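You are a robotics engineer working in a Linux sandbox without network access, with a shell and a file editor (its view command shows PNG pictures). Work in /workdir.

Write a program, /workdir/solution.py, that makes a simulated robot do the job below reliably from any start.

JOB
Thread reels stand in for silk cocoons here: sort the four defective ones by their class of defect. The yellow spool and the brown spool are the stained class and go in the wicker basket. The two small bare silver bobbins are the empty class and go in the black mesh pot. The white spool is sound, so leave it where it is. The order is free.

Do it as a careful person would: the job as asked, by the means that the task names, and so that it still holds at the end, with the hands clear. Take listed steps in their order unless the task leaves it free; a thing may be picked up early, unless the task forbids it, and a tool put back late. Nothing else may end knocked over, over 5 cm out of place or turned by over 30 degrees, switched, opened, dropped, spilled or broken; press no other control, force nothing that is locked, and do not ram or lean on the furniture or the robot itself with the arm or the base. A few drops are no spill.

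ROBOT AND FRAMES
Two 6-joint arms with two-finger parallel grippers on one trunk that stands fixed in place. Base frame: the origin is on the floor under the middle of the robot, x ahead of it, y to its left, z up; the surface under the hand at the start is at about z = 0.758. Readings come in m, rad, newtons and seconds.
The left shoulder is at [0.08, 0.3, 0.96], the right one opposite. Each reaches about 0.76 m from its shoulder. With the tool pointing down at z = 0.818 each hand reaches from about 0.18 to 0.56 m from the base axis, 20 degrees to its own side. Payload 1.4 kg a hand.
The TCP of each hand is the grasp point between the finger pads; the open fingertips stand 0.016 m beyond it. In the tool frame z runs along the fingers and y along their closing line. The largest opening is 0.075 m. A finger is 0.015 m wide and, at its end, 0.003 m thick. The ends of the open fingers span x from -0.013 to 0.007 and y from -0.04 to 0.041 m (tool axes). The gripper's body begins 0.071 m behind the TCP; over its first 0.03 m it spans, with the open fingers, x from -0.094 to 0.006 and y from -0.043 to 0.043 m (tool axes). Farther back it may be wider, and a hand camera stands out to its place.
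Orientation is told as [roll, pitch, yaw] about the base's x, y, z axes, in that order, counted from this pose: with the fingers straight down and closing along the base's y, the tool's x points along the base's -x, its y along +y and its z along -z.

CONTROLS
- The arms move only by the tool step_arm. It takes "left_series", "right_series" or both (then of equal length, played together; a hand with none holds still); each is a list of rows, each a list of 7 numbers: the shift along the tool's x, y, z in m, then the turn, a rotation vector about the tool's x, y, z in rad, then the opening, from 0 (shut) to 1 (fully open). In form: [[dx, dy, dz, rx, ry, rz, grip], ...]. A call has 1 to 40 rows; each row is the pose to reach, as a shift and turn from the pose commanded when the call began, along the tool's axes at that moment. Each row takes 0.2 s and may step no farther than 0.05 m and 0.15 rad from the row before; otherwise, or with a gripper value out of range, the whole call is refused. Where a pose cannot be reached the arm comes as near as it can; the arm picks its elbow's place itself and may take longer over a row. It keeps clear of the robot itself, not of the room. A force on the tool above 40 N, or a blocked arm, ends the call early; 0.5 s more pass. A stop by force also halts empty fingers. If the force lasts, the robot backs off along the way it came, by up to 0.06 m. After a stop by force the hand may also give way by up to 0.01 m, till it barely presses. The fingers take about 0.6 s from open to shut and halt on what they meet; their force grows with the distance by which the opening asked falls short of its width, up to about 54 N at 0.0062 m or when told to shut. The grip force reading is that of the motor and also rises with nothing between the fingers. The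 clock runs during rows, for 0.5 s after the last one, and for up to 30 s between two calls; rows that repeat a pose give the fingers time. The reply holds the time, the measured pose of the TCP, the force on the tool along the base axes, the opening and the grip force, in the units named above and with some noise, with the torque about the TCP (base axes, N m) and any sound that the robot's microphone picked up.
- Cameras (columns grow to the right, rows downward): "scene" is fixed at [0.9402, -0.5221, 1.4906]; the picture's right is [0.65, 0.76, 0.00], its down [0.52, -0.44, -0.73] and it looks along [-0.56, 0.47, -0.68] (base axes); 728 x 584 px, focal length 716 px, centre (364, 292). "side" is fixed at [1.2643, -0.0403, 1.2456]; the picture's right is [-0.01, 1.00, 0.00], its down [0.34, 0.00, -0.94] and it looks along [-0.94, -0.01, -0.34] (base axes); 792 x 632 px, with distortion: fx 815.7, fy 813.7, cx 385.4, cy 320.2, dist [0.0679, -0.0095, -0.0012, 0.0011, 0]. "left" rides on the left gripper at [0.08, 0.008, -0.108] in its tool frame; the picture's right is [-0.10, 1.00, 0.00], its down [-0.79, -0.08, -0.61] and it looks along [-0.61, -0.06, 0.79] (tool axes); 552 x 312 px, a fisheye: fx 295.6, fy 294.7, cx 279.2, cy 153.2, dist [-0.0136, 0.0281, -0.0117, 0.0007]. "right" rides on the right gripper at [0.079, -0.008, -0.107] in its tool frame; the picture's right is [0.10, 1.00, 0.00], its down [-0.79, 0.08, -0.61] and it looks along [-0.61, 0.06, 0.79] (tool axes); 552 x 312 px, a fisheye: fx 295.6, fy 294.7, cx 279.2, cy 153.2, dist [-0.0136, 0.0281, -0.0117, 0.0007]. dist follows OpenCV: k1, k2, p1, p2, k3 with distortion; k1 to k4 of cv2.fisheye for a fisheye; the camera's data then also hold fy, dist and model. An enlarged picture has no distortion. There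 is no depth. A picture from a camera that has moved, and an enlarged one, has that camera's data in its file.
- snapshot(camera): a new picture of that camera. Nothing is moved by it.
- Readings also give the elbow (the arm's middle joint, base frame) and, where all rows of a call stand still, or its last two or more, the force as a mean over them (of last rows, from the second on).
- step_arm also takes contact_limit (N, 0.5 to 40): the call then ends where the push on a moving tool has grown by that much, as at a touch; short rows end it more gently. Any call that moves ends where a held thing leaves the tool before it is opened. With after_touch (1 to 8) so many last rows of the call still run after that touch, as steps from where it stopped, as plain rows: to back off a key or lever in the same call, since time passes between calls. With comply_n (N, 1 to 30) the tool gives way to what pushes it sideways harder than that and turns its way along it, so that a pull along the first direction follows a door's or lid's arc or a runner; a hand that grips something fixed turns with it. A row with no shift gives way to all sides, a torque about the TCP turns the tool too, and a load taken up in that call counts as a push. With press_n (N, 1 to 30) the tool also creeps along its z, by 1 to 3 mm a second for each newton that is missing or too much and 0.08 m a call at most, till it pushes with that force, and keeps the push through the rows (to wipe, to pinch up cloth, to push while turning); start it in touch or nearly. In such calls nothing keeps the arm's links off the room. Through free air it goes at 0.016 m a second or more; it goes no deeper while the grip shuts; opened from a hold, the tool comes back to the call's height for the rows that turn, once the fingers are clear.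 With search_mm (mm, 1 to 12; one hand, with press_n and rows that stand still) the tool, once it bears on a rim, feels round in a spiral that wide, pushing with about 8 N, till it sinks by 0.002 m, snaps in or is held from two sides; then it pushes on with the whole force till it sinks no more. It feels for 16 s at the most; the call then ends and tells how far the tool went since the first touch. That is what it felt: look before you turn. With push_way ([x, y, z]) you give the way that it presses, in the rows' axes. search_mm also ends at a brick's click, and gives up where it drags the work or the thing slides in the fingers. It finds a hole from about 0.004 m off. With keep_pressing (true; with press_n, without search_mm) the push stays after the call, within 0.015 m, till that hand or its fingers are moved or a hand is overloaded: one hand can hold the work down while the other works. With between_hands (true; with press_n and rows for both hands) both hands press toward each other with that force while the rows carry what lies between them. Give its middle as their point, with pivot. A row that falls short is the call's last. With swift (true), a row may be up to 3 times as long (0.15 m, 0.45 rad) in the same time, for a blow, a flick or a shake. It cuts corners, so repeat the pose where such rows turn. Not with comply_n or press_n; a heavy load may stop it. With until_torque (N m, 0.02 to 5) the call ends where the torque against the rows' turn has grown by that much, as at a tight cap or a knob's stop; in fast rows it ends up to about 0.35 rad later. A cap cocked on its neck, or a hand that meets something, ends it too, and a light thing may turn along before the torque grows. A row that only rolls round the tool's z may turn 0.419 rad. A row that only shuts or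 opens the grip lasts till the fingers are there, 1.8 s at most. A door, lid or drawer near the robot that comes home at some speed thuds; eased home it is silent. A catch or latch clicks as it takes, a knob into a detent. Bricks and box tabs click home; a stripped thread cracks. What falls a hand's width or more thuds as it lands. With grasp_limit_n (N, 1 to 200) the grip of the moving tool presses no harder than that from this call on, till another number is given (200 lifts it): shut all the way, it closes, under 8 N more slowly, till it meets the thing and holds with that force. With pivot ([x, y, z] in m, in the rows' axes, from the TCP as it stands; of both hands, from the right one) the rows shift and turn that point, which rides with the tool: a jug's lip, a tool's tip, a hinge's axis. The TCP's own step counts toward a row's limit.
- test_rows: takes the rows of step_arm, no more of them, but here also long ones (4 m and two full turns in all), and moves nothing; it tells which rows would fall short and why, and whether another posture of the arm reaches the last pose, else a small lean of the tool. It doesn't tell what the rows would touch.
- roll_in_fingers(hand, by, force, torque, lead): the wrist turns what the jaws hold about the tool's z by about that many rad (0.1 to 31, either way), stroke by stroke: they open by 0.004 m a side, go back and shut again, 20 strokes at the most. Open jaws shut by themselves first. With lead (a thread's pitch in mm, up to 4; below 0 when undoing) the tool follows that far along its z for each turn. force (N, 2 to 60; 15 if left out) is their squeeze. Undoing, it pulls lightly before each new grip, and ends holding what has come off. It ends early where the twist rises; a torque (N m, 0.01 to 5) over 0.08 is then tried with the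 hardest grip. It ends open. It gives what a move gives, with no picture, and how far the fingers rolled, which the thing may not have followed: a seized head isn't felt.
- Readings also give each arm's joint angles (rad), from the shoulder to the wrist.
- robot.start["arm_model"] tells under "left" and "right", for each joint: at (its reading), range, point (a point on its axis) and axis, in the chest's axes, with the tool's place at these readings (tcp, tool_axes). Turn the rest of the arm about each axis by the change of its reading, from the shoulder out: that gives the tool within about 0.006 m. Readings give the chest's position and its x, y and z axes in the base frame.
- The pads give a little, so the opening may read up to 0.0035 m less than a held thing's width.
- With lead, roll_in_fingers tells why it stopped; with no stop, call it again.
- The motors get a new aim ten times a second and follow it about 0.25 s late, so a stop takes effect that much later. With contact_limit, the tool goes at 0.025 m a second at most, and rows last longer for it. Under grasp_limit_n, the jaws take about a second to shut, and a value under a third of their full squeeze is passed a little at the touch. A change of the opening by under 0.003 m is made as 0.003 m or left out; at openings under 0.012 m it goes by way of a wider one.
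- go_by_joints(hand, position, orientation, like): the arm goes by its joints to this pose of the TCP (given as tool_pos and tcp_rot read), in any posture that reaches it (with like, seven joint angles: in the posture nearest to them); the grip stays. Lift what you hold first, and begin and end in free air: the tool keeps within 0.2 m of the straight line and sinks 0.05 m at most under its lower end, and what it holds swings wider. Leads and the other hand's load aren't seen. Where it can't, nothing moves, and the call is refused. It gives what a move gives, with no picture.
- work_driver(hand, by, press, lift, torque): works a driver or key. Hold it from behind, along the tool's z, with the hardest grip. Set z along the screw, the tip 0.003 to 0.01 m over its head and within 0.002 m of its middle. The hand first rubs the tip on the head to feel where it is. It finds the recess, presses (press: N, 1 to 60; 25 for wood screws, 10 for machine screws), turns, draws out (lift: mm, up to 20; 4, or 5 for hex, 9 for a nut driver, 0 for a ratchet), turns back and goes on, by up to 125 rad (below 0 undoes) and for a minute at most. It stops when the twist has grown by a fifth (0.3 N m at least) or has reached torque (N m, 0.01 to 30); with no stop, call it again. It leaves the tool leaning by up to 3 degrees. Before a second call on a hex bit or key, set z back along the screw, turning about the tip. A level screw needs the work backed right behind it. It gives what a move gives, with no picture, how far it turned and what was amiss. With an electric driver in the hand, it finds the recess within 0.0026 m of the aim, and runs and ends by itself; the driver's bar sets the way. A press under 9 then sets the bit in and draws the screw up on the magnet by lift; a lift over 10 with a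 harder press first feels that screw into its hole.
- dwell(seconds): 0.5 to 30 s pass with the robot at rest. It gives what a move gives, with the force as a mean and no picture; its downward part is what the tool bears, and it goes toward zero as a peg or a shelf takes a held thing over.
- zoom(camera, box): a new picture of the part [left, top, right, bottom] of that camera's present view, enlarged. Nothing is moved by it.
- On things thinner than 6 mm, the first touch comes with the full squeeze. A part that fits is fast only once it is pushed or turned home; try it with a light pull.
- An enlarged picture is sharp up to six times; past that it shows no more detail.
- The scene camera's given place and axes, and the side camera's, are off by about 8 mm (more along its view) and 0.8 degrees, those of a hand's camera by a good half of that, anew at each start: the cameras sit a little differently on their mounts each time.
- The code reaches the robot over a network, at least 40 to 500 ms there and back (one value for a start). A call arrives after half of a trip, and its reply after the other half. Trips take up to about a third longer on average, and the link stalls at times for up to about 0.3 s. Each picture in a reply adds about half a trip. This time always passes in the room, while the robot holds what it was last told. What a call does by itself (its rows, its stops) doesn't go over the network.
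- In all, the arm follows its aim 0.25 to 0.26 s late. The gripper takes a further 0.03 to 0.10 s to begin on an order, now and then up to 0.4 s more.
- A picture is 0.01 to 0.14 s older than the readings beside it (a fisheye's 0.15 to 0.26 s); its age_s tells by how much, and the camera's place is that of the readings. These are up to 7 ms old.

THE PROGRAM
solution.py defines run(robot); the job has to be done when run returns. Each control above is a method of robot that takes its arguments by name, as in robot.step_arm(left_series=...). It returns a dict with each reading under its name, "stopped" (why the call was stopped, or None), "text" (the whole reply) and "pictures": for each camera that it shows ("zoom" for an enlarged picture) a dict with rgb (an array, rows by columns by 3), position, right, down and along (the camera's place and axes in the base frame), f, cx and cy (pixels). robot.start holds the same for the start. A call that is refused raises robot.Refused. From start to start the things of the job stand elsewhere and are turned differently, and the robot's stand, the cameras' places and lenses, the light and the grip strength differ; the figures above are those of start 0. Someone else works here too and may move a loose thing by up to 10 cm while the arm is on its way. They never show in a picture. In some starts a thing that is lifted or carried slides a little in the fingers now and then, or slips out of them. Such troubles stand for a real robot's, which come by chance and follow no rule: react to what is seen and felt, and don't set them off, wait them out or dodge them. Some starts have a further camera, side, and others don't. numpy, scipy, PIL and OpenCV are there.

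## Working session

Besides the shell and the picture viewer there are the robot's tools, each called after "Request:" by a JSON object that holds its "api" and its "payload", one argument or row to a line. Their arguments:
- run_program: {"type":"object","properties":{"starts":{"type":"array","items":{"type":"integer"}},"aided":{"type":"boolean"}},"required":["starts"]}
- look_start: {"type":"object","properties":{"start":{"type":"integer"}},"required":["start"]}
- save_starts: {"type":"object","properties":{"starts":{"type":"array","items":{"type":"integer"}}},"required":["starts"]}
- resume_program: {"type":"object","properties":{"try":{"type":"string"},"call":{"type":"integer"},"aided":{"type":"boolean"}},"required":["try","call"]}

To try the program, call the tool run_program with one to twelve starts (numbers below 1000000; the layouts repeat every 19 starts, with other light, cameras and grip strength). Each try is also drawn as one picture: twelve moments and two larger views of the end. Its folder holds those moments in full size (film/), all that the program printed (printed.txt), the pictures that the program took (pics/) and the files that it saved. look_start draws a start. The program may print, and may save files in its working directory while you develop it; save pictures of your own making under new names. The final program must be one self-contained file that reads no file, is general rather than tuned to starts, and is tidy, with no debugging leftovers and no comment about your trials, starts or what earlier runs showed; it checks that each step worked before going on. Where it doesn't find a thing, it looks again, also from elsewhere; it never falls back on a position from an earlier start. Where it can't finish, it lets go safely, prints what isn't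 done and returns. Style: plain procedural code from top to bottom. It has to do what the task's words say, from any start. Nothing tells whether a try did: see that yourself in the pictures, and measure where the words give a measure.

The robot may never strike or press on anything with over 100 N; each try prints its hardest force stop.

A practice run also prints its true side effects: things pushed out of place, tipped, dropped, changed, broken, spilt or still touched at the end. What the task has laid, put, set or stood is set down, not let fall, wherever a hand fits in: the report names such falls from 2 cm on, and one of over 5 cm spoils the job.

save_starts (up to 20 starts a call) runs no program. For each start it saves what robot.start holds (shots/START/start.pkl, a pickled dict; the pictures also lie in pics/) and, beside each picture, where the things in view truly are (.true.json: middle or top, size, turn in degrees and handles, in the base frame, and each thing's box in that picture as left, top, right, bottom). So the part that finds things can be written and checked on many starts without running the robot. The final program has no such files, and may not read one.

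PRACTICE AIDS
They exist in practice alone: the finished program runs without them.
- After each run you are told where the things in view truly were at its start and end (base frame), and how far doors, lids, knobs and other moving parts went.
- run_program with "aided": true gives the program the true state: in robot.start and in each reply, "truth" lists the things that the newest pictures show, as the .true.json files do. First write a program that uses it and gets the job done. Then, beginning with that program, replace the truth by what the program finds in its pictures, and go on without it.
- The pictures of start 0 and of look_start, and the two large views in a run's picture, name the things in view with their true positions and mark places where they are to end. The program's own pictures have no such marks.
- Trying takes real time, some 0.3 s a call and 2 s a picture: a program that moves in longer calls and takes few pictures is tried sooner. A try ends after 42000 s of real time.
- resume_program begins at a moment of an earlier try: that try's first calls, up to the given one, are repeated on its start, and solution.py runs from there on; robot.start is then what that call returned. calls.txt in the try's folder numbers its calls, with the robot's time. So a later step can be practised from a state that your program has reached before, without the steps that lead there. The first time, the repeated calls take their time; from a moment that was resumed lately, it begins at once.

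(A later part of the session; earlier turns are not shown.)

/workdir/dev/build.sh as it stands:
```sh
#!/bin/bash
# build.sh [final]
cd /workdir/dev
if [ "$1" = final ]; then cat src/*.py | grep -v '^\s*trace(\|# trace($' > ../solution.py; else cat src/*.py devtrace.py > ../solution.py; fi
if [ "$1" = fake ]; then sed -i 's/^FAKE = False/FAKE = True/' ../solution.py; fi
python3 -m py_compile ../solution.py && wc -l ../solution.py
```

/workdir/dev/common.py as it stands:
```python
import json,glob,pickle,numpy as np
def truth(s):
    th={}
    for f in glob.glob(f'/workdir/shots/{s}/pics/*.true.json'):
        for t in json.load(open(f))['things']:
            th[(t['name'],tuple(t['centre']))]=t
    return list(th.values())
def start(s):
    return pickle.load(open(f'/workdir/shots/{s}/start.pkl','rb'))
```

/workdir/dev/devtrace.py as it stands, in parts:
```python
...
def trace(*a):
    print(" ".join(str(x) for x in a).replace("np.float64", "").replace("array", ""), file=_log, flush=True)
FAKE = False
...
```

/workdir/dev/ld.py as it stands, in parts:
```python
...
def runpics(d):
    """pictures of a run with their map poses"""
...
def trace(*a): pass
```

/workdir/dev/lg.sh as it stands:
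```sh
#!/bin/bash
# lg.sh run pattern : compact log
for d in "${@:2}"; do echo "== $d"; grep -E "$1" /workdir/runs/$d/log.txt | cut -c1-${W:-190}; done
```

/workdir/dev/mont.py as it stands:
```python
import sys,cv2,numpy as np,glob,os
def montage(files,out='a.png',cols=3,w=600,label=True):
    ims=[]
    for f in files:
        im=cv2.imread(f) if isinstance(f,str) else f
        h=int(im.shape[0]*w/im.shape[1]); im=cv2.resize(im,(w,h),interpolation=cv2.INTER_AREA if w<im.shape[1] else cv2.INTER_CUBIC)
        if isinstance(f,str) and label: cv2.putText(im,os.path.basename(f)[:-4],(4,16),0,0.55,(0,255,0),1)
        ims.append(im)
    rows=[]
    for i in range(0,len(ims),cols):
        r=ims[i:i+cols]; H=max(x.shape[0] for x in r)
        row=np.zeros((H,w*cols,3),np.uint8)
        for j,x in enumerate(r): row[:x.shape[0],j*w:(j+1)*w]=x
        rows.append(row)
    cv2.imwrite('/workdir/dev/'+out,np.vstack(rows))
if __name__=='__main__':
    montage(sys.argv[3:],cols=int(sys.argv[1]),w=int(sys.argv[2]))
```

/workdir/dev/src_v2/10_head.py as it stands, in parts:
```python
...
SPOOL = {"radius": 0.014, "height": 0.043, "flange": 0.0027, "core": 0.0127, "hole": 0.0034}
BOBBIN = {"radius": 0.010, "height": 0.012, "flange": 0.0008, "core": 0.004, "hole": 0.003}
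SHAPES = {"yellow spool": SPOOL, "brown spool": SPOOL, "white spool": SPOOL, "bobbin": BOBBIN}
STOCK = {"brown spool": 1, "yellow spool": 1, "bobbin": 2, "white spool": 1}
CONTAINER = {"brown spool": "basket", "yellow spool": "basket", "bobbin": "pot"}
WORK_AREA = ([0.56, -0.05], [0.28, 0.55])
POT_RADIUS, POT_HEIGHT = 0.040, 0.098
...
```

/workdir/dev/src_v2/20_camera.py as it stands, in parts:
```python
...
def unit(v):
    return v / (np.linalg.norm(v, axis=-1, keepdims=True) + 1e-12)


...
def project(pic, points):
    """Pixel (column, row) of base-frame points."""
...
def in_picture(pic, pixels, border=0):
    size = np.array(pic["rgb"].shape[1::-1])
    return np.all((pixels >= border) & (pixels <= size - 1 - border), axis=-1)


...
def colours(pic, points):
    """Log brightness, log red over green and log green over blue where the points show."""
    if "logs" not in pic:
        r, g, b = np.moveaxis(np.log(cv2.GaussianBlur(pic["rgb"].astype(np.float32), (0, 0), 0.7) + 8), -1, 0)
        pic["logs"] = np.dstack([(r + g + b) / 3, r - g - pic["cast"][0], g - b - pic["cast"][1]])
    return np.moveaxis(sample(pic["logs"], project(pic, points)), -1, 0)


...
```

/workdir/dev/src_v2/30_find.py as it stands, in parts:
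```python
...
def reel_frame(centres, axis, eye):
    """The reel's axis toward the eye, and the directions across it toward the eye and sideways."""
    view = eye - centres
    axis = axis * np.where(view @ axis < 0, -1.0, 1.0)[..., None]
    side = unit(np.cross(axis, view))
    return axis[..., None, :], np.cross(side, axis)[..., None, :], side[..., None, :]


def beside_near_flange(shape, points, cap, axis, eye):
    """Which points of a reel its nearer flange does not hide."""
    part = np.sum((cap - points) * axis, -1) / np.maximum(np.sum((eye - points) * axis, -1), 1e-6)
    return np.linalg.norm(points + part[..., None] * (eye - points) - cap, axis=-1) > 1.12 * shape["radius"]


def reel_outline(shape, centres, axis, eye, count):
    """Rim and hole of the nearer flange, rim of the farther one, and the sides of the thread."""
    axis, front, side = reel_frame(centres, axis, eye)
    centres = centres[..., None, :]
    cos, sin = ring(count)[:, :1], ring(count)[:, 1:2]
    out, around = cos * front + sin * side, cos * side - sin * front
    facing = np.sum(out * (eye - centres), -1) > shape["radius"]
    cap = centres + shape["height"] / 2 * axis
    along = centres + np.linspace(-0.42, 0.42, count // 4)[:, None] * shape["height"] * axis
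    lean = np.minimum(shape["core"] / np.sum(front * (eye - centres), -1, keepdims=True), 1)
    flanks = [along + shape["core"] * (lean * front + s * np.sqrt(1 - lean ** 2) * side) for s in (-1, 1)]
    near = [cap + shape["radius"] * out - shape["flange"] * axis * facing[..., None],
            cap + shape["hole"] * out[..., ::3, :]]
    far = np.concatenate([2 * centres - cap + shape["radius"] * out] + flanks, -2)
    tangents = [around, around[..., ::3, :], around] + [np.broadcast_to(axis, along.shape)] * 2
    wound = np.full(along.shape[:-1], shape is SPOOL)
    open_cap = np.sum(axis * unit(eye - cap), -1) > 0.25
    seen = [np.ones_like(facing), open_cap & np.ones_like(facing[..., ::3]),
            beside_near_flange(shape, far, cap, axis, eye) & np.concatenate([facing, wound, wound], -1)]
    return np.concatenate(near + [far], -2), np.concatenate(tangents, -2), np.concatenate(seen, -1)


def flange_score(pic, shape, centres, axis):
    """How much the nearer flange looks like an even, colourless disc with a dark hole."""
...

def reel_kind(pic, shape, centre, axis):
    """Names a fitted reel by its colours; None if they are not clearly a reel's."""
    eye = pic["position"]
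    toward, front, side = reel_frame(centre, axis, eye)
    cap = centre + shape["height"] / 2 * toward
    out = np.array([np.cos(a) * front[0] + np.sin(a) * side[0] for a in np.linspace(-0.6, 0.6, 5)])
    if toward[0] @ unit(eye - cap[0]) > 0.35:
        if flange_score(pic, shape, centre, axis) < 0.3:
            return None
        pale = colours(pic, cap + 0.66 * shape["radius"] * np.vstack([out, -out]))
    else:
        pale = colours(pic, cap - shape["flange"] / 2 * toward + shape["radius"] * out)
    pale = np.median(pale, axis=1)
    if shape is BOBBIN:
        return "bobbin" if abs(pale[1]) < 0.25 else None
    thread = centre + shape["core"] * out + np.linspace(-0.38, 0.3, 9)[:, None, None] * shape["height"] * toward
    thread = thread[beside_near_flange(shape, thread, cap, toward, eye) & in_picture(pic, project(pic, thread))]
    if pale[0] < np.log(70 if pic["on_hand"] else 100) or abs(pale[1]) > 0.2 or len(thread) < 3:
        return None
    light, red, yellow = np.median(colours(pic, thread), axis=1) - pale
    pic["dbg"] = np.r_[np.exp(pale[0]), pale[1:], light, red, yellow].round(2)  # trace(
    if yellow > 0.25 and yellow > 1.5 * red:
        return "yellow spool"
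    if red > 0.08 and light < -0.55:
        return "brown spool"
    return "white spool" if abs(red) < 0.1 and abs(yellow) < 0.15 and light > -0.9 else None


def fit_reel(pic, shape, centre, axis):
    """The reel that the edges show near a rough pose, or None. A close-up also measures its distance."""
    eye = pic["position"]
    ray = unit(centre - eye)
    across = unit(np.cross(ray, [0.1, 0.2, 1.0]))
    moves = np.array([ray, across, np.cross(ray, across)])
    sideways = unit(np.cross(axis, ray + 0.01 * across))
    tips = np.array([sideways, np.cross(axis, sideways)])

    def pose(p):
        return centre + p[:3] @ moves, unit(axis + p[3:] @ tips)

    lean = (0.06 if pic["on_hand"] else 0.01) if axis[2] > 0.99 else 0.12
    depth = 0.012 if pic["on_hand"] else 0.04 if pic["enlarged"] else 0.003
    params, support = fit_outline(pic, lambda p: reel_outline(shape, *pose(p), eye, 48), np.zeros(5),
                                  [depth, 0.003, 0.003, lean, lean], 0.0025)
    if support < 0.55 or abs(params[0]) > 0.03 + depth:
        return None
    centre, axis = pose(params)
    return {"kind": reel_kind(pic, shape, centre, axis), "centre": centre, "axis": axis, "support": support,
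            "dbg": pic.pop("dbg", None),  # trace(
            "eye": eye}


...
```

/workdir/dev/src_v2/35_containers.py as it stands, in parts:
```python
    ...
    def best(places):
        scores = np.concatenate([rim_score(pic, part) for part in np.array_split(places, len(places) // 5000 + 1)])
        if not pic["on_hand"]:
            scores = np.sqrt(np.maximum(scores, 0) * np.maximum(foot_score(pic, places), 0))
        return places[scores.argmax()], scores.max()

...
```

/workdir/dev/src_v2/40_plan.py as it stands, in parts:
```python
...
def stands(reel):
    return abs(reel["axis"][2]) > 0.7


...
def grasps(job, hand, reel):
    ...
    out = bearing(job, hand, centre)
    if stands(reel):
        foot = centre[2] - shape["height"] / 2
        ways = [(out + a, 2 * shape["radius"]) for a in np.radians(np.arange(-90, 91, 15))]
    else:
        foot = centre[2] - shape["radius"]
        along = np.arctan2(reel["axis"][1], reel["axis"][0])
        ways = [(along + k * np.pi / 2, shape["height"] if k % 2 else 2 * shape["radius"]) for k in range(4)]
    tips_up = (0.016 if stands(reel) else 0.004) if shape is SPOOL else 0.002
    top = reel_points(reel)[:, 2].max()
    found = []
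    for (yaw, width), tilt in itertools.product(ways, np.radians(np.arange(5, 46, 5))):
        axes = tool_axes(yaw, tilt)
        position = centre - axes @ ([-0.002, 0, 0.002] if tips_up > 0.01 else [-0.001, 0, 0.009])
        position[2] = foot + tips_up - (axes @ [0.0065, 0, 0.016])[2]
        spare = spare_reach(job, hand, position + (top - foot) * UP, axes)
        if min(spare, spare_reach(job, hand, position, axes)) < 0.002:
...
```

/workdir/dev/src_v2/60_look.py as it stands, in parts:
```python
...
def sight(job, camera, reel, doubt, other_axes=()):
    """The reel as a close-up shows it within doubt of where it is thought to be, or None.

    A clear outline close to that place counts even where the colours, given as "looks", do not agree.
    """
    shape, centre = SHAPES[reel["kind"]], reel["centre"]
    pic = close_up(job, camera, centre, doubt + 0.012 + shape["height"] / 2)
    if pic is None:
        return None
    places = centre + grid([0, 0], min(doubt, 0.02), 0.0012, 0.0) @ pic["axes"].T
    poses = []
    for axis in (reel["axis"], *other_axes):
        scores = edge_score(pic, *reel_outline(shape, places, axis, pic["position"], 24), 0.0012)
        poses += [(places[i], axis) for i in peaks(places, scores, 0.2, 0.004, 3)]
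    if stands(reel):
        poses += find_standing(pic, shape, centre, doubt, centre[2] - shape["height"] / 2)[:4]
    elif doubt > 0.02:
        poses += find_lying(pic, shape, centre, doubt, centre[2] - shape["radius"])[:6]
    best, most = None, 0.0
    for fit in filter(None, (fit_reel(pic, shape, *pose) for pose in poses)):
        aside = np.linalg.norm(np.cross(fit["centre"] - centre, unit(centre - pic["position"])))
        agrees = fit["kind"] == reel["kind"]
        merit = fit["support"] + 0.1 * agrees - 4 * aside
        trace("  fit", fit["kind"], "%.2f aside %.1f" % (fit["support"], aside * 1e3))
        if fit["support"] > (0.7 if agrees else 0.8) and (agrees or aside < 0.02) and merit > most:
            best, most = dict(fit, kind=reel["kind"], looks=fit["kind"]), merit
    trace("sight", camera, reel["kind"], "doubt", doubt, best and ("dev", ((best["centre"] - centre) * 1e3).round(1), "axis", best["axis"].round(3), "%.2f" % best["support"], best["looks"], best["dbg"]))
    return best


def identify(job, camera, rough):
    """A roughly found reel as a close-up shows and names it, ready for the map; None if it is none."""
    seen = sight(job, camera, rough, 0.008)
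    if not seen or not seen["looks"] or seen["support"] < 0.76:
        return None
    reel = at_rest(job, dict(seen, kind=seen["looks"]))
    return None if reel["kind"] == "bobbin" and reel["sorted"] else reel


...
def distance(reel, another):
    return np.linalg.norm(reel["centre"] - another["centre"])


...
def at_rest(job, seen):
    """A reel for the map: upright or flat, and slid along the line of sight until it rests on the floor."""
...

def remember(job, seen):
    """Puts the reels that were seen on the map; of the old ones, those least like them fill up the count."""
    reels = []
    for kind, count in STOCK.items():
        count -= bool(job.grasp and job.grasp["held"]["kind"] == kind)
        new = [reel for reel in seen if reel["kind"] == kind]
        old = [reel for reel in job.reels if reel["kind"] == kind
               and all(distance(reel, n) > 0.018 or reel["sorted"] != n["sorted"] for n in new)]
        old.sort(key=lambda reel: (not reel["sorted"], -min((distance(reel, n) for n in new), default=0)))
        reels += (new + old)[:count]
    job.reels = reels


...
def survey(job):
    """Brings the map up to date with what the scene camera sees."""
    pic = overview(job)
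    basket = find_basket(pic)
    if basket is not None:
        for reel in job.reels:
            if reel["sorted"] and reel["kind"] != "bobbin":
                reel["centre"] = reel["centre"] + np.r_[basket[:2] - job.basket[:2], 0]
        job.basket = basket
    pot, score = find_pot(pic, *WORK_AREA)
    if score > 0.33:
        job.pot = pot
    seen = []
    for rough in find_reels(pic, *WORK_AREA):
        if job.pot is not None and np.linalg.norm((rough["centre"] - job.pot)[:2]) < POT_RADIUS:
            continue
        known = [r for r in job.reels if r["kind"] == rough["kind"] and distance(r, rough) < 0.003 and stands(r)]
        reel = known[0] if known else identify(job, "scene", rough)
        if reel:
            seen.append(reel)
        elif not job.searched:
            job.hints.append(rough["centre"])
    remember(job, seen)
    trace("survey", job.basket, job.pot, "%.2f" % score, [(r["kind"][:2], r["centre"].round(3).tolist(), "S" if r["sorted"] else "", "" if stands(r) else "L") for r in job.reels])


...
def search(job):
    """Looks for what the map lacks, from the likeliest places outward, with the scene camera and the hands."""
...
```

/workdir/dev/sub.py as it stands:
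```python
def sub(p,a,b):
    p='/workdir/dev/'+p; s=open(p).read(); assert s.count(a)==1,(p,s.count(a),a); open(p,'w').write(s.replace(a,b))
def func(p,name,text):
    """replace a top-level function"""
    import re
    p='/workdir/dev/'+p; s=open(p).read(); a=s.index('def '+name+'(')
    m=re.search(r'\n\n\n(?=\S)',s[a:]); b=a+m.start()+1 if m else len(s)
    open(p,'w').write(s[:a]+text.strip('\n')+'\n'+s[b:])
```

```bash
cd /workdir/dev; W=175 ./lg.sh 'FAKE|SETBACK|plan|found|^held|^down|SOUND' 012_start1 | cut -c1-150; grep -B14 -A3 'held thing left' ../runs/012_start1/log.txt | head -24 | cut -c1-200
```

```text
== 012_start1
found right {'kind': 'bobbin', 'centre': ([ 0.5584, -0.1174,  0.764 ]), 'axis': ([0., 0., 1.]), 'sorted': False}
plan yellow spool [ 0.411 -0.235  0.78 ] ('left', 40, 0, 0.052000000000000005, (2.3), (4.3))
held [-1.1 -0.1 -2.9] tilt 40
held [ 0.7 -0.  -0.6] tilt 40
down -8.0
plan brown spool [ 0.449 -0.096  0.78 ] ('left', 20, 0, 0.052000000000000005, (1.8), (4.2))
FAKE SLIP [0.4455, -0.0909, 0.8204]
SETBACK fake slip
SETBACK the brown spool slipped out of the fingers
found scene {'kind': 'brown spool', 'centre': ([ 0.4379, -0.0544,  0.772 ]), 'axis': ([-0.5295,  0.8483,  0.    ]), 'sorted': False}
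plan bobbin [ 0.401 -0.089  0.764] ('right', 15, 0, 0.044, (1.5), (4.0))
held [2.  0.2 1.3] tilt 13
held [ 1.2 -0.3 -1.4] tilt 12
plan brown spool [ 0.438 -0.054  0.772] ('left', 15, 345, 0.042, (2.0), (5.6))
held [-0.3 -0.1 -0.6] tilt 15
FAKE SLIP [0.494, 0.0996, 0.8968]
   SOUND None ['heard: thud']
SETBACK fake slip
SETBACK the brown spool slipped out of the fingers
found scene {'kind': 'brown spool', 'centre': ([ 0.4661, -0.0249,  0.772 ]), 'axis': ([-0.9843,  0.1764, -0.    ]), 'sorted': False}
plan brown spool [ 0.466 -0.025  0.772] ('right', 40, 316, 0.052000000000000005, (2.7), (11.0))
SETBACK stopped in row 5 (right hand): the held thing left the tool; the commanded pose is now the measured one
SETBACK the brown spool slipped out of the fingers
found scene {'kind': 'brown spool', 'centre': ([ 0.4593, -0.0306,  0.772 ]), 'axis': ([-0.9703,  0.242 , -0.    ]), 'sorted': False}
plan brown spool [ 0.459 -0.031  0.772] ('right', 40, 312, 0.052000000000000005, (2.9), (11.2))
held [10.7  0.4 12.1] tilt 38
held [ 0.1 -0.4 -0.9] tilt 37
down 0.3
plan brown spool [0.47  0.079 0.772] ('left', 10, -24, 0.067, (2.8), (5.9))
SETBACK the brown spool is not to be seen where it was
found scene {'kind': 'brown spool', 'centre': ([0.4676, 0.0761, 0.772 ]), 'axis': ([0.8265, 0.5629, 0.    ]), 'sorted': False}
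plan bobbin [ 0.558 -0.117  0.764] ('right', 45, 45, 0.034, (4.1), (6.6))
held [ 2.4  0.3 -2.9] tilt 46
held [-1.5 -0.   2.3] tilt 45
plan brown spool [0.468 0.076 0.772] ('left', 20, 63, 0.052000000000000005, (2.7), (6.6))
held [-0.1 -0.2 -1.2] tilt 19
down 1.9
step right 256.8 [ 0.4609 -0.0225  0.8143] F [-2.6, -2.5, 0.2] w 0.0524  
  [call 141 pic 62 zoom {'camera': 'right', 'box': [204.0, 0.0, 382.0, 155.0]}]
  fit white spool 0.81 aside 1.5
sight right brown spool doubt 0.012 ('dev', ([ 0.4, -1.5, -0.4]), 'axis', ([-0.991,  0.132,  0.001]), '0.81', 'white spool', ([99.66,  0.04,  0.06, -0.43,  0.09,  0.  ], dtype=float32))
align right shift [ 5.6  5.2 -4.2] lean [-1.7  1.1  0. ]
step right 258.8 [ 0.4639 -0.021   0.7833] F [-0.1, 1.4, 0.8] w 0.0524  
step right 259.8 [ 0.4601 -0.0235  0.7782] F [-0.6, 0.3, 2.1] w 0.0524  
  [call 144 pic 63 zoom {'camera': 'right', 'box': [202.0, 46.0, 380.0, 224.0]}]
  fit white spool 0.92 aside 1.8
sight right brown spool doubt 0.008 ('dev', ([ 0. ,  1.7, -0.4]), 'axis', ([-0.992,  0.128, -0.002]), '0.92', 'white spool', ([103.11,   0.04,   0.06,  -0.5 ,   0.04,  -0.04], dtype=float32))
align right shift [ 5.6  7.  -4.6] lean [-1.7  1.1  0. ]
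   TRUTH brown thread spool [ 0.466 -0.016  0.771] -103.0
step right 262.5 [ 0.4598 -0.0257  0.7783] F [-2.2, -2.6, 2.0] w 0.0252  ['grasp_limit_n']
   TRUTH brown thread spool [ 0.46  -0.02   0.771] -104.0
step right 264.7 [ 0.4578 -0.027   0.8077] F [-1.7, -1.5, -0.7] w 0.0 stopped in row 5 (right hand): the held thing left the tool; the commanded pose is now the measured one 
SETBACK stopped in row 5 (right hand): the held thing left the tool; the commanded pose is now the measured one
step right 265.7 [ 0.4575 -0.0268  0.8076] F [-0.6, 0.0, 0.1] w 0.0  
SETBACK the brown spool slipped out of the fingers
step right 267.8 [ 0.4567 -0.0275  0.9136] F [-1.0, -1.0, -2.0] w 0.0  
```

```bash
cd /workdir/dev; W=175 ./lg.sh 'FAKE|SETBACK|plan|found|^down|SOUND' 012_start12 | cut -c1-170; grep '^survey' ../runs/012_start12/log.txt | tail -4 | cut -c50-330
```

```text
== 012_start12
plan yellow spool [ 0.487 -0.341  0.78 ] ('right', 15, 0, 0.052000000000000005, (1.2), (9.9))
down 2.6
plan yellow spool [ 0.446 -0.006  0.78 ] ('left', 15, 0, 0.052000000000000005, (1.2), (3.3))
FAKE SLIP [0.5005, 0.1082, 0.9198]
   SOUND None ['heard: thud']
SETBACK fake slip
SETBACK the yellow spool slipped out of the fingers
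found scene {'kind': 'yellow spool', 'centre': ([0.4362, 0.0103, 0.772 ]), 'axis': ([0.831 , 0.5562, 0.    ]), 'sorted': False}
plan bobbin [ 0.504 -0.177  0.764] ('right', 15, 0, 0.044, (1.2), (4.2))
SETBACK the bobbin is not to be seen where it was
plan bobbin [ 0.48  -0.247  0.764] ('right', 15, 0, 0.044, (1.3), (4.4))
FAKE SLIP [0.6031, -0.1132, 0.9003]
   SOUND None ['heard: thud']
SETBACK fake slip
SETBACK the bobbin slipped out of the fingers
found scene {'kind': 'bobbin', 'centre': ([ 0.5498, -0.161 ,  0.764 ]), 'axis': ([0., 0., 1.]), 'sorted': False}
plan brown spool [ 0.507 -0.08   0.78 ] ('left', 40, 0, 0.052000000000000005, (2.1), (5.7))
down -1.6
plan yellow spool [0.436 0.01  0.772] ('left', 15, 341, 0.067, (1.8), (4.7))
SETBACK the yellow spool is not to be seen where it was
found scene {'kind': 'yellow spool', 'centre': ([0.4362, 0.0103, 0.772 ]), 'axis': ([0.8311, 0.5561, 0.    ]), 'sorted': False}
found scene {'kind': 'bobbin', 'centre': ([ 0.7543, -0.1063,  0.768 ]), 'axis': ([ 0.9971, -0.0767, -0.    ]), 'sorted': False}
plan bobbin [ 0.55  -0.161  0.764] ('right', 25, -30, 0.044, (2.1), (5.2))
plan yellow spool [0.436 0.01  0.772] ('left', 15, 71, 0.052000000000000005, (2.4), (6.0))
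down 0.3
plan bobbin [ 0.754 -0.106  0.768] None
58] 0.64 [('br', [0.638, 0.306, 0.788], 'S', ''), ('ye', [0.436, 0.01, 0.772], '', 'L'), ('bo', [0.55, -0.161, 0.764], '', ''), ('wh', [0.597, -0.196, 0.78], '', '')]
58] 0.64 [('br', [0.638, 0.306, 0.788], 'S', ''), ('bo', [0.55, -0.161, 0.764], '', ''), ('wh', [0.597, -0.196, 0.78], '', '')]
58] 0.64 [('br', [0.638, 0.306, 0.788], 'S', ''), ('ye', [0.436, 0.01, 0.772], '', 'L'), ('bo', [0.646, -0.055, 0.768], 'S', ''), ('bo', [0.754, -0.106, 0.768], '', 'L'), ('wh', [0.597, -0.196, 0.78], '', '')]
58] 0.65 [('br', [0.639, 0.309, 0.788], 'S', ''), ('ye', [0.57, 0.269, 0.78], 'S', 'L'), ('bo', [0.646, -0.055, 0.768], 'S', ''), ('bo', [0.754, -0.106, 0.768], '', 'L'), ('wh', [0.597, -0.196, 0.78], '', '')]
```

```bash
cd /workdir/dev; python3 - <<'E'
from ld import *
import re
out=[]
def files(d,ns):
    P={p['n']:p for p in runpics(d)}
    return [P[n]['file'] for n in ns]
def before(d,pat):
    n=0;r=[]
    for l in open('/workdir/runs/%s/log.txt'%d):
        m=re.search(r'\[call \d+ pic (\d+)',l)
        if m: n=int(m.group(1))
        elif re.search(pat,l): r.append(n)
    return r
a=before('012_start1',r'^held \[10.7')[0]; b=before('012_start1','brown spool is not to be seen')[0]; c=before('012_start12','yellow spool is not to be seen')[0]
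print(a,b,c)
montage(files('012_start1',[62,63,a-1,a,b-1,b])+files('012_start12',[c-1,c]),cols=4,w=380)
E
grep -B9 'brown spool is not to be seen' ../runs/012_start1/log.txt | cut -c1-200;  grep -B9 'yellow spool is not to be seen' ../runs/012_start12/log.txt | cut -c1-200
```

```text
72 78 56
  fit None 0.59 aside 6.9
  fit brown spool 0.85 aside 7.7
sight left brown spool doubt 0.075 ('dev', ([-0.2,  6. , -5. ]), 'axis', ([-0.823, -0.568,  0.001]), '0.85', 'brown spool', ([236.01,   0.02,   0.04,  -1.11,   0.33,   0.22], dtype=float32))
align left shift [-1.8  5.  -3. ] lean [-1.4 -1.7  0. ]
step left 337.4 [0.4548 0.0993 0.8437] F [-5.0, 2.0, 0.2] w 0.0666  
  [call 186 pic 78 zoom {'camera': 'left', 'box': [203.0, 9.0, 361.0, 167.0]}]
  fit brown spool 0.68 aside 2.9
  fit None 0.67 aside 3.0
sight left brown spool doubt 0.02 None
SETBACK the brown spool is not to be seen where it was
  fit yellow spool 0.83 aside 4.6
  fit yellow spool 0.81 aside 5.0
  fit None 0.60 aside 7.0
sight left yellow spool doubt 0.075 ('dev', ([-3.5, -0.2, -3.1]), 'axis', ([ 0.832,  0.555, -0.016]), '0.83', 'yellow spool', ([259.59,  -0.04,   0.01,  -0.57,   0.24,   1.17], dtype=float32))
align left shift [ 5.8 -1.9 -4.5] lean [ 0.3  0.2 -0. ]
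step left 279.4 [0.4212 0.033  0.8422] F [-4.8, 2.2, 0.0] w 0.0672  
  [call 140 pic 56 zoom {'camera': 'left', 'box': [200.0, 12.0, 359.0, 171.0]}]
  fit yellow spool 0.60 aside 2.3
sight left yellow spool doubt 0.02 None
SETBACK the yellow spool is not to be seen where it was
```

View /workdir/dev/a.png

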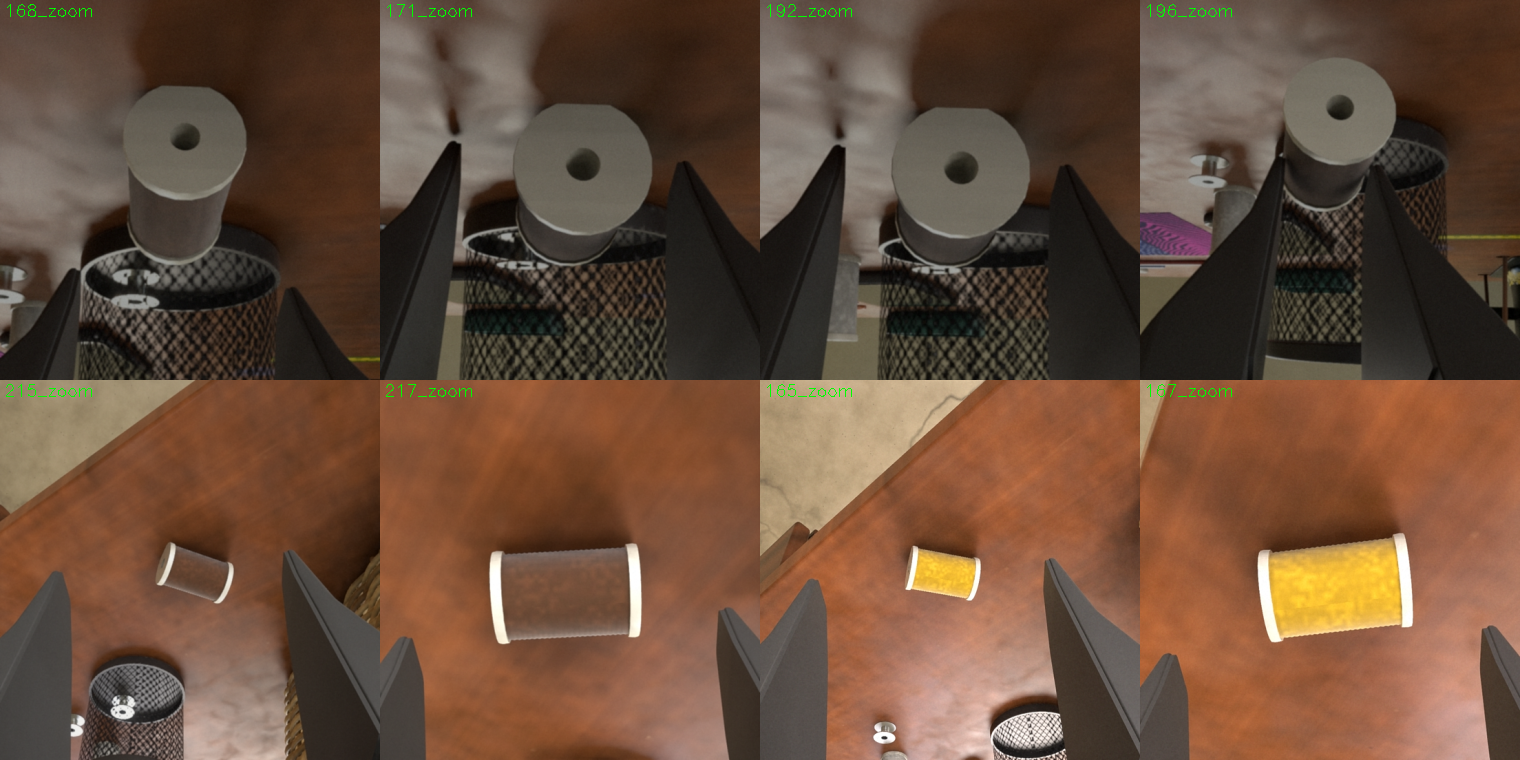

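```bash
cd /workdir/dev; grep -B17 -A2 '^held \[10.7' ../runs/012_start1/log.txt | cut -c1-170; sed -n '/^step right 262.5/p' ../runs/012_start1/log.txt; tail -n +1 ../runs/012_start1/calls.txt | sed -n '145,147p' | cut -c1-300
```

```text
step right 293.5 [ 0.4579 -0.0241  0.7839] F [0.3, 0.5, 1.7] w 0.052  
step right 294.5 [ 0.454  -0.0281  0.7786] F [0.7, 2.0, 3.4] w 0.0524  
  [call 163 pic 71 zoom {'camera': 'right', 'box': [200.0, 44.0, 379.0, 223.0]}]
  fit white spool 0.86 aside 1.3
sight right brown spool doubt 0.008 ('dev', ([ 0.5,  1.2, -0.2]), 'axis', ([-0.977,  0.211,  0.008]), '0.86', 'white spool', ([105.64,   0.04,   0.05,  -0.53,   0.04,  -0
align right shift [ 5.9  6.6 -4.4] lean [-1.7  1.1  0. ]
   TRUTH brown thread spool [ 0.459 -0.023  0.771] -107.0
step right 297.3 [ 0.4526 -0.0321  0.7781] F [-1.5, -0.3, 2.7] w 0.0252  ['grasp_limit_n']
   TRUTH brown thread spool [ 0.454 -0.027  0.778] -111.0
step right 298.9 [ 0.4482 -0.0361  0.802 ] F [-0.7, -0.3, -2.0] w 0.0245  
   TRUTH brown thread spool [ 0.459 -0.023  0.793] -112.0
step right 300.1 [ 0.4527 -0.0321  0.8167] F [-0.1, 0.5, -1.7] w 0.0245  
  [call 167 pic 72 zoom {'camera': 'right', 'box': [188.0, 31.0, 395.0, 238.0]}]
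  fit None 0.81 aside 15.6
  fit None 0.55 aside 11.4
  fit None 0.61 aside 7.1
sight right brown spool doubt 0.015 ('dev', ([ -0.4,   0.4, -16.1]), 'axis', ([-0.977,  0.212, -0.026]), '0.81', None, ([119.39,   0.04,   0.06,  -0.97,   0.07,  -0.01], 
held [10.7  0.4 12.1] tilt 38
end {'place': ([0.465, 0.075, 0.758]), 'yaw': (0.6495909731408305), 'cost': (8.284001676489773), 'gap': (0.056727497222729954)}
   TRUTH brown thread spool [ 0.459 -0.023  0.804] -112.0
step right 262.5 [ 0.4598 -0.0257  0.7783] F [-2.2, -2.6, 2.0] w 0.0252  ['grasp_limit_n']
145 262.5 s step_arm
146 264.7 s step_arm
147 265.7 s step_arm
```

```bash
cd /workdir/dev; python3 - <<'E'
from sub import *
p='src/30_find.py'
sub(p,'''    open_cap = np.sum(axis * unit(eye - cap), -1) > 0.25
    seen = [np.ones_like(facing), open_cap & np.ones_like(facing[..., ::3]),
''','''    opening = np.sum(axis * unit(eye - cap), -1)
    seen = [facing | (opening > 0), (opening > 0.25) & np.ones_like(facing[..., ::3]),
''')
sub('src/40_plan.py','(0.016 if stands(reel) else 0.004) if shape is SPOOL else 0.002','0.016 if shape is SPOOL and stands(reel) else 0.002')
sub('src/60_look.py','''    return None if reel["kind"] == "bobbin" and reel["sorted"] else reel''','''    return None if reel["kind"] == "bobbin" and reel["sorted"] else reel''')
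E
cat > t_moved.py <<'E'
import glob,re,numpy as np
from common import truth
num=lambda s:np.array([float(x) for x in re.findall(r'-?\d+\.?\d*(?:e-?\d+)?',s)])
for d in sorted(glob.glob('/workdir/runs/0*')):
    try: L=open(d+'/log.txt').read().splitlines()
    except: continue
    if any('FAKE' in l for l in L) or int(d.split('/')[-1][:3])<8: continue
    s=int(d.split('start')[1]); T=truth(s%19)
    init=[np.array(t['centre']) for t in T if t['name']=='empty bobbin']
    pot=[np.array(t['centre']) for t in T if t['name']=='pen pot'][0]
    pts=[num(l)[:3] for l in L if 'TRUTH empty bobbin' in l]
    new=[p for p in pts if abs(p[2]-0.764)<0.001 and min(np.linalg.norm(p-i) for i in init)>0.02]
    if new:
        p=new[-1]
        print(d[-11:],p,'moved',[round(np.linalg.norm(p-i),3) for i in init],{t['name'][:5]:round(np.linalg.norm((p-t['centre'])[:2]),3) for t in T if t['name'] in('pen pot','mobile phone') or 'thread spool' in t['name'] and t['centre'][2]<0.79})
E
python3 t_moved.py | sed 's/np.float64//g'
python3 - <<'E'
import pickle,glob,numpy as np
R={}
for d in glob.glob('/workdir/runs/01[01]_*'):
    for s in pickle.load(open(d+'/sights.pkl','rb')):
        o=s['out']
        if o and o.get('dbg') is not None and abs(o['axis'][2])>0.9:
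            R.setdefault((s['camera']=='scene',s['reel']['kind'],o['looks']),[]).append(o['dbg'])
np.set_printoptions(precision=2,suppress=True,linewidth=200)
for k,v in sorted(R.items(),key=str): v=np.array(v); print(k,len(v),v.min(0),v.max(0))
E
```

```text
/008_start2 [ 0.601 -0.151  0.764] moved [(0.101), (0.074)] {'pen p': (0.186), 'brown': (0.247), 'yello': (0.137), 'white': (0.141), 'mobil': (0.139)}
/008_start4 [ 0.466 -0.061  0.764] moved [(0.284), (0.081)] {'pen p': (0.212), 'brown': (0.149), 'yello': (0.361), 'white': (0.333)}
010_start11 [ 0.519 -0.265  0.764] moved [(0.099), (0.142)] {'pen p': (0.33), 'brown': (0.225), 'yello': (0.076), 'white': (0.137), 'mobil': (0.284)}
010_start12 [ 0.435 -0.237  0.764] moved [(0.052), (0.095)] {'pen p': (0.28), 'brown': (0.174), 'yello': (0.116), 'white': (0.171), 'mobil': (0.309)}
010_start13 [ 0.502 -0.201  0.764] moved [(0.064), (0.055)] {'pen p': (0.242), 'brown': (0.066), 'yello': (0.2), 'white': (0.1), 'mobil': (0.283)}
/010_start8 [ 0.461 -0.339  0.764] moved [(0.083), (0.144)] {'pen p': (0.348), 'brown': (0.273), 'yello': (0.136), 'white': (0.135), 'mobil': (0.301)}
011_start21 [ 0.602 -0.178  0.764] moved [(0.126), (0.049)] {'pen p': (0.213), 'brown': (0.272), 'yello': (0.115), 'white': (0.129), 'mobil': (0.147)}
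011_start29 [ 0.463 -0.209  0.764] moved [(0.213), (0.054)] {'pen p': (0.301), 'brown': (0.104), 'yello': (0.277), 'white': (0.187)}
011_start30 [ 0.521 -0.177  0.764] moved [(0.062), (0.074)] {'pen p': (0.268), 'brown': (0.14), 'yello': (0.061), 'white': (0.056), 'mobil': (0.264)}
(False, 'brown spool', 'brown spool') 141 [71.47 -0.04 -0.02 -1.88  0.14  0.02] [262.77   0.2    0.36  -0.62   0.41   0.43]
(False, 'yellow spool', 'yellow spool') 522 [70.46 -0.04 -0.01 -1.31  0.12  0.56] [262.86   0.18   0.3    0.06   0.33   1.17]
(True, 'brown spool', 'brown spool') 180 [179.99  -0.01  -0.02  -1.67   0.12   0.01] [262.77   0.04   0.11  -0.68   0.32   0.28]
(True, 'white spool', 'white spool') 43 [201.01  -0.01  -0.02  -0.61  -0.01  -0.06] [262.69   0.04   0.1   -0.     0.06   0.06]
(True, 'yellow spool', 'yellow spool') 140 [182.9   -0.01  -0.02  -1.18   0.13   0.31] [262.76   0.04   0.11  -0.3    0.28   0.98]
```

```bash
cd /workdir/dev; cat > t_col2.py <<'E'
import pickle,glob,numpy as np,cv2,sys
from common import truth
im=np.full((500,1500,3),255,np.uint8)
R={}
for d in glob.glob('/workdir/runs/01[0-9]_*')+glob.glob('/workdir/runs/0[2-9]*'):
    try: S=pickle.load(open(d+'/sights.pkl','rb'))
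    except: continue
    w=[np.array(t['centre']) for t in truth(int(d.split('start')[1])%19) if t['name']=='white thread spool'][0]
    for s in S:
        o=s['out']
        if o and o.get('dbg') is not None:
            white=np.linalg.norm((o['centre']-w)[:2])<0.04 and abs(o['centre'][2]-w[2])<0.03 and 'white' in (s['reel']['kind'][:5],)
            if 'white' in s['reel']['kind'] and not white: continue
            st=abs(o['axis'][2])>0.9
            R.setdefault((white,s['camera']=='scene',st),[]).append(o['dbg'])
            l,r,y=o['dbg'][3:]
            c=(255,0,0) if white else (0,0,255) if s['camera']=='scene' and st else (0,160,0) if st else (0,0,0)
            cv2.circle(im,(int(100+r*900),int(-l*250+20)),2,c,-1); cv2.circle(im,(int(600+r*900),int(450-y*400)),2,c,-1); cv2.circle(im,(int(1050+(r+0.5*y)*500),int(-l*250+20)),2,c,-1)
cv2.imwrite('a.png',im)
for k,v in sorted(R.items()):
    v=np.array(v); m=v[:,4]+0.3*v[:,5]-0.15*v[:,3]; print('white,scene,stands',k,len(v),np.percentile(m,[0,2,50,98,100]).round(2))
E
python3 t_col2.py
```

```text
white,scene,stands (np.False_, False, np.False_) 45 [0.08 0.1  0.33 0.64 0.68]
white,scene,stands (np.False_, False, np.True_) 761 [0.28 0.37 0.57 0.76 0.82]
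white,scene,stands (np.False_, True, np.False_) 7 [0.34 0.34 0.53 0.65 0.65]
white,scene,stands (np.False_, True, np.True_) 388 [0.25 0.29 0.46 0.66 0.68]
white,scene,stands (True, True, np.True_) 50 [0.01 0.02 0.06 0.17 0.17]
```

View /workdir/dev/a.png

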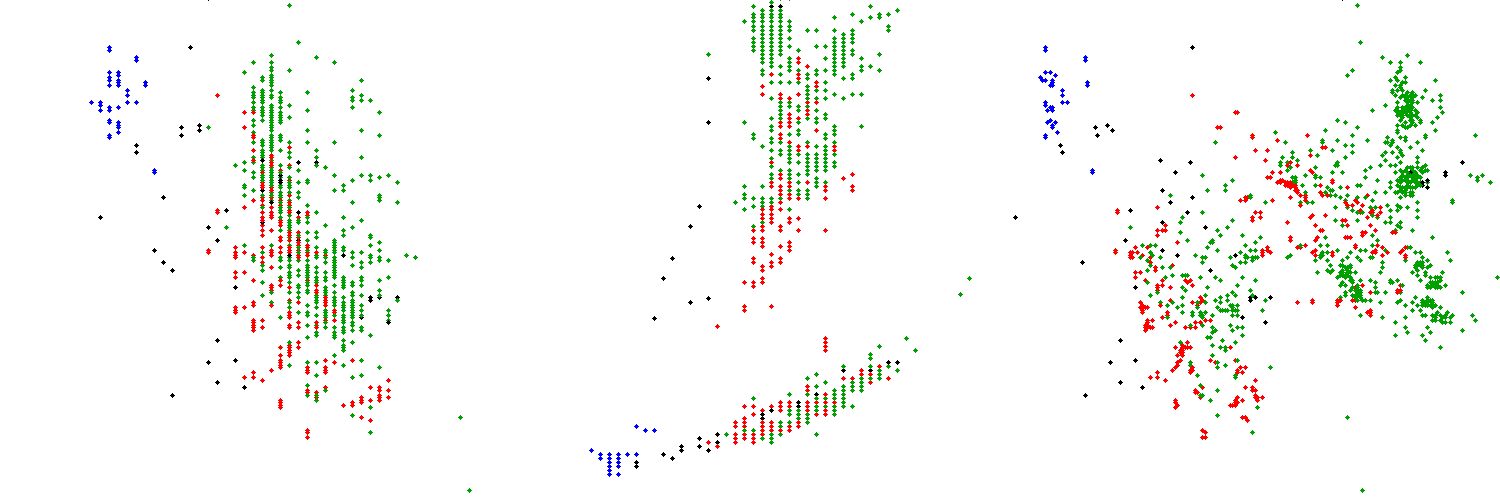

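```bash
cd /workdir/dev; python3 - <<'E'
from sub import *
p='src/10_head.py'
sub(p,'''SHAPES = {"yellow spool": SPOOL, "brown spool": SPOOL, "white spool": SPOOL, "bobbin": BOBBIN}
STOCK = {"brown spool": 1, "yellow spool": 1, "bobbin": 2, "white spool": 1}
CONTAINER = {"brown spool": "basket", "yellow spool": "basket", "bobbin": "pot"}
''','''SHAPES = {"stained spool": SPOOL, "white spool": SPOOL, "bobbin": BOBBIN}
STOCK = {"stained spool": 2, "white spool": 1, "bobbin": 2}
CONTAINER = {"stained spool": "basket", "bobbin": "pot"}
LEAST_STAIN = 0.21
''')
p='src/30_find.py'
func(p,'reel_kind','''def reel_stain(pic, shape, centre, axis):
    """How much redder, yellower and darker a reel's thread is than its flange; None for no reel's colours."""
    eye = pic["position"]
    toward, front, side = reel_frame(centre, axis, eye)
    cap = centre + shape["height"] / 2 * toward
    out = np.array([np.cos(a) * front[0] + np.sin(a) * side[0] for a in np.linspace(-0.6, 0.6, 5)])
    if toward[0] @ unit(eye - cap[0]) > 0.35:
        if flange_score(pic, shape, centre, axis) < 0.3:
            return None
        pale = colours(pic, cap + 0.66 * shape["radius"] * np.vstack([out, -out]))
    else:
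        pale = colours(pic, cap - shape["flange"] / 2 * toward + shape["radius"] * out)
    pale = np.median(pale, axis=1)
    if shape is BOBBIN:
        return 0.0 if abs(pale[1]) < 0.25 else None
    thread = centre + shape["core"] * out + np.linspace(-0.38, 0.3, 9)[:, None, None] * shape["height"] * toward
    thread = thread[beside_near_flange(shape, thread, cap, toward, eye) & in_picture(pic, project(pic, thread))]
    if pale[0] < np.log(70 if pic["on_hand"] else 100) or abs(pale[1]) > 0.2 or len(thread) < 3:
        return None
    light, red, yellow = np.median(colours(pic, thread), axis=1) - pale
    pic["dbg"] = np.r_[np.exp(pale[0]), pale[1:], light, red, yellow].round(2)  # trace(
    return red + 0.3 * yellow - 0.15 * light if red > -0.1 and yellow > -0.15 else None
''')
sub(p,'''    return {"kind": reel_kind(pic, shape, centre, axis), "centre": centre, "axis": axis, "support": support,
            "dbg": pic.pop("dbg", None),  # trace(
            "eye": eye}
''','''    stain, kind = reel_stain(pic, shape, centre, axis), None
    if stain is not None:
        sound = stain < LEAST_STAIN and abs(axis[2]) > 0.7
        kind = "bobbin" if shape is BOBBIN else "white spool" if sound else "stained spool"
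    return {"kind": kind, "stain": stain, "centre": centre, "axis": axis, "support": support, "eye": eye}
''')
sub(p,'''    pic["dbg"] = np.r_[np.exp(pale[0]), pale[1:], light, red, yellow].round(2)  # trace(
''','')
p='src/60_look.py'
sub(p,', best["looks"], best["dbg"]))',', best["looks"], best["stain"] and round(float(best["stain"]), 2)))')
sub(p,'''    reel = at_rest(job, dict(seen, kind=seen["looks"]))
''','''    reel = dict(at_rest(job, dict(seen, kind=seen["looks"])), stain=seen["stain"])
''')
sub(p,'''        known = [r for r in job.reels if r["kind"] == rough["kind"] and distance(r, rough) < 0.003 and stands(r)]
''','''        known = [r for r in job.reels if distance(r, rough) < 0.003 and stands(r)]
''')
sub(p,'''    remember(job, seen)
''','''    spools = sorted((reel for reel in seen if reel["kind"] != "bobbin"), key=lambda reel: reel.get("stain", 1.0))
    if len(spools) == 3:
        for reel, kind in zip(spools, ("white spool", "stained spool", "stained spool")):
            reel["kind"] = kind
    remember(job, seen)
''')
E
sed -i "s/NAME={.*/NAME={'yellow thread spool':'stained spool','brown thread spool':'stained spool','white thread spool':'white spool','empty bobbin':'bobbin'}/" ld.py; ./build.sh; cat t_cont2.py; cat t_reels.py | head -40
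```

```text
1385 ../solution.py
from ld import *
for s in range(int(sys.argv[1]),int(sys.argv[2])):
    st=start(s); T=truth(s); p=prep(st['pictures']['scene']); t=time.time()
    g=lambda n:[x for x in T if n in x['name']]
    R=find_reels(p,*WORK_AREA); t1=time.time()
    devs=[]; false=[]
    for r in R:
        c=[np.array(x['centre'])-r['centre'] for x in T if NAME.get(x['name'])==r['kind']]
        d=min(c,key=np.linalg.norm) if c else np.ones(3)
        (devs if np.linalg.norm(d)<.045 else false).append(d if np.linalg.norm(d)<.045 else (r['kind'],round(float(r['support']),2)))
    d=np.median(devs,0)
    pot,sc=find_pot(p,*WORK_AREA); t2=time.time(); b=find_basket(p); tb=g('basket')[0]
    print(s,len(devs),false,'pot',((np.array(g('pot')[0]['centre'])-pot-d)[:2]*1e3).round(),round(float(sc),2),'basket',b is not None and ((np.array(tb['centre'][:2])-b[:2]-d[:2])*1e3).round(),b is not None and round((np.degrees(b[2])-tb['yaw']+90)%180-90),'t %.1f %.1f %.1f'%(t1-t,t2-t1,time.time()-t2))
from ld import *
for s in map(int,sys.argv[2:]):
    cam=sys.argv[1]; st=start(s)
    if cam not in st['pictures']: continue
    c=prep(st['pictures'][cam],cam in('left','right')); t0=time.time()
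    F=find_reels(c,[0.55,-0.2],[0.27,0.42]); o=''
    for t in truth(s):
        if t['name'] in NAME:
            d=[np.linalg.norm(f['centre'][:2]-t['centre'][:2]) for f in F]
            if d and min(d)<0.035:
                f=F.pop(int(np.argmin(d))); o+=f"{t['name'][:2]} {min(d)*1e3:2.0f} {f['support']:.2f}"+(' ' if f['kind']==NAME[t['name']] else f" AS {f['kind']} ")+'| '
            else: o+=f"MISS {t['name'][:2]} | "
    print(s,o,[(f['kind'],f['centre'][:2].round(2).tolist(),round(float(f['support']),2)) for f in F],'%.1fs'%(time.time()-t0))
```

Request:
{"api": "save_starts", "payload": {
  "starts": [39,40,41,42,43,44,45,46,47,48,49,50,51,52,53,54,55,56,57,58]
}}

```text
shots/39: start.pkl, pics/000_scene.true.json, pics/000_right.true.json, pics/000_left.true.json, pics/000_side.true.json
shots/40: start.pkl, pics/000_scene.true.json, pics/000_right.true.json, pics/000_left.true.json, pics/000_side.true.json
shots/41: start.pkl, pics/000_scene.true.json, pics/000_right.true.json, pics/000_left.true.json, pics/000_side.true.json
shots/42: start.pkl, pics/000_scene.true.json, pics/000_right.true.json, pics/000_left.true.json, pics/000_side.true.json
shots/43: start.pkl, pics/000_scene.true.json, pics/000_right.true.json, pics/000_left.true.json, pics/000_side.true.json
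shots/44: start.pkl, pics/000_scene.true.json, pics/000_right.true.json, pics/000_left.true.json, pics/000_side.true.json
shots/45: start.pkl, pics/000_scene.true.json, pics/000_right.true.json, pics/000_left.true.json, pics/000_side.true.json
shots/46: start.pkl, pics/000_scene.true.json, pics/000_right.true.json, pics/000_left.true.json, pics/000_side.true.json
shots/47: start.pkl, pics/000_scene.true.json, pics/000_right.true.json, pics/000_left.true.json, pics/000_side.true.json
shots/48: start.pkl, pics/000_scene.true.json, pics/000_right.true.json, pics/000_left.true.json, pics/000_side.true.json
shots/49: start.pkl, pics/000_scene.true.json, pics/000_right.true.json, pics/000_left.true.json, pics/000_side.true.json
shots/50: start.pkl, pics/000_scene.true.json, pics/000_right.true.json, pics/000_left.true.json, pics/000_side.true.json
shots/51: start.pkl, pics/000_scene.true.json, pics/000_right.true.json, pics/000_left.true.json, pics/000_side.true.json
shots/52: start.pkl, pics/000_scene.true.json, pics/000_right.true.json, pics/000_left.true.json, pics/000_side.true.json
shots/53: start.pkl, pics/000_scene.true.json, pics/000_right.true.json, pics/000_left.true.json, pics/000_side.true.json
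shots/54: start.pkl, pics/000_scene.true.json, pics/000_right.true.json, pics/000_left.true.json, pics/000_side.true.json
shots/55: start.pkl, pics/000_scene.true.json, pics/000_right.true.json, pics/000_left.true.json, pics/000_side.true.json
shots/56: start.pkl, pics/000_scene.true.json, pics/000_right.true.json, pics/000_left.true.json, pics/000_side.true.json
shots/57: start.pkl, pics/000_scene.true.json, pics/000_right.true.json, pics/000_left.true.json, pics/000_side.true.json
shots/58: start.pkl, pics/000_scene.true.json, pics/000_right.true.json, pics/000_left.true.json, pics/000_side.true.json
```

Request:
{"api": "save_starts", "payload": {
  "starts": [59,60,61,62,63,64,65,66,67,68,69,70,71,72,73,74,75,76,77,78]
}}

```text
shots/59: start.pkl, pics/000_scene.true.json, pics/000_right.true.json, pics/000_left.true.json, pics/000_side.true.json
shots/60: start.pkl, pics/000_scene.true.json, pics/000_right.true.json, pics/000_left.true.json, pics/000_side.true.json
shots/61: start.pkl, pics/000_scene.true.json, pics/000_right.true.json, pics/000_left.true.json, pics/000_side.true.json
shots/62: start.pkl, pics/000_scene.true.json, pics/000_right.true.json, pics/000_left.true.json, pics/000_side.true.json
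shots/63: start.pkl, pics/000_scene.true.json, pics/000_right.true.json, pics/000_left.true.json, pics/000_side.true.json
shots/64: start.pkl, pics/000_scene.true.json, pics/000_right.true.json, pics/000_left.true.json, pics/000_side.true.json
shots/65: start.pkl, pics/000_scene.true.json, pics/000_right.true.json, pics/000_left.true.json, pics/000_side.true.json
shots/66: start.pkl, pics/000_scene.true.json, pics/000_right.true.json, pics/000_left.true.json, pics/000_side.true.json
shots/67: start.pkl, pics/000_scene.true.json, pics/000_right.true.json, pics/000_left.true.json, pics/000_side.true.json
shots/68: start.pkl, pics/000_scene.true.json, pics/000_right.true.json, pics/000_left.true.json, pics/000_side.true.json
shots/69: start.pkl, pics/000_scene.true.json, pics/000_right.true.json, pics/000_left.true.json, pics/000_side.true.json
shots/70: start.pkl, pics/000_scene.true.json, pics/000_right.true.json, pics/000_left.true.json, pics/000_side.true.json
shots/71: start.pkl, pics/000_scene.true.json, pics/000_right.true.json, pics/000_left.true.json, pics/000_side.true.json
shots/72: start.pkl, pics/000_scene.true.json, pics/000_right.true.json, pics/000_left.true.json, pics/000_side.true.json
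shots/73: start.pkl, pics/000_scene.true.json, pics/000_right.true.json, pics/000_left.true.json, pics/000_side.true.json
shots/74: start.pkl, pics/000_scene.true.json, pics/000_right.true.json, pics/000_left.true.json, pics/000_side.true.json
shots/75: start.pkl, pics/000_scene.true.json, pics/000_right.true.json, pics/000_left.true.json, pics/000_side.true.json
shots/76: start.pkl, pics/000_scene.true.json, pics/000_right.true.json, pics/000_left.true.json, pics/000_side.true.json
shots/77: start.pkl, pics/000_scene.true.json, pics/000_right.true.json, pics/000_left.true.json, pics/000_side.true.json
shots/78: start.pkl, pics/000_scene.true.json, pics/000_right.true.json, pics/000_left.true.json, pics/000_side.true.json
```

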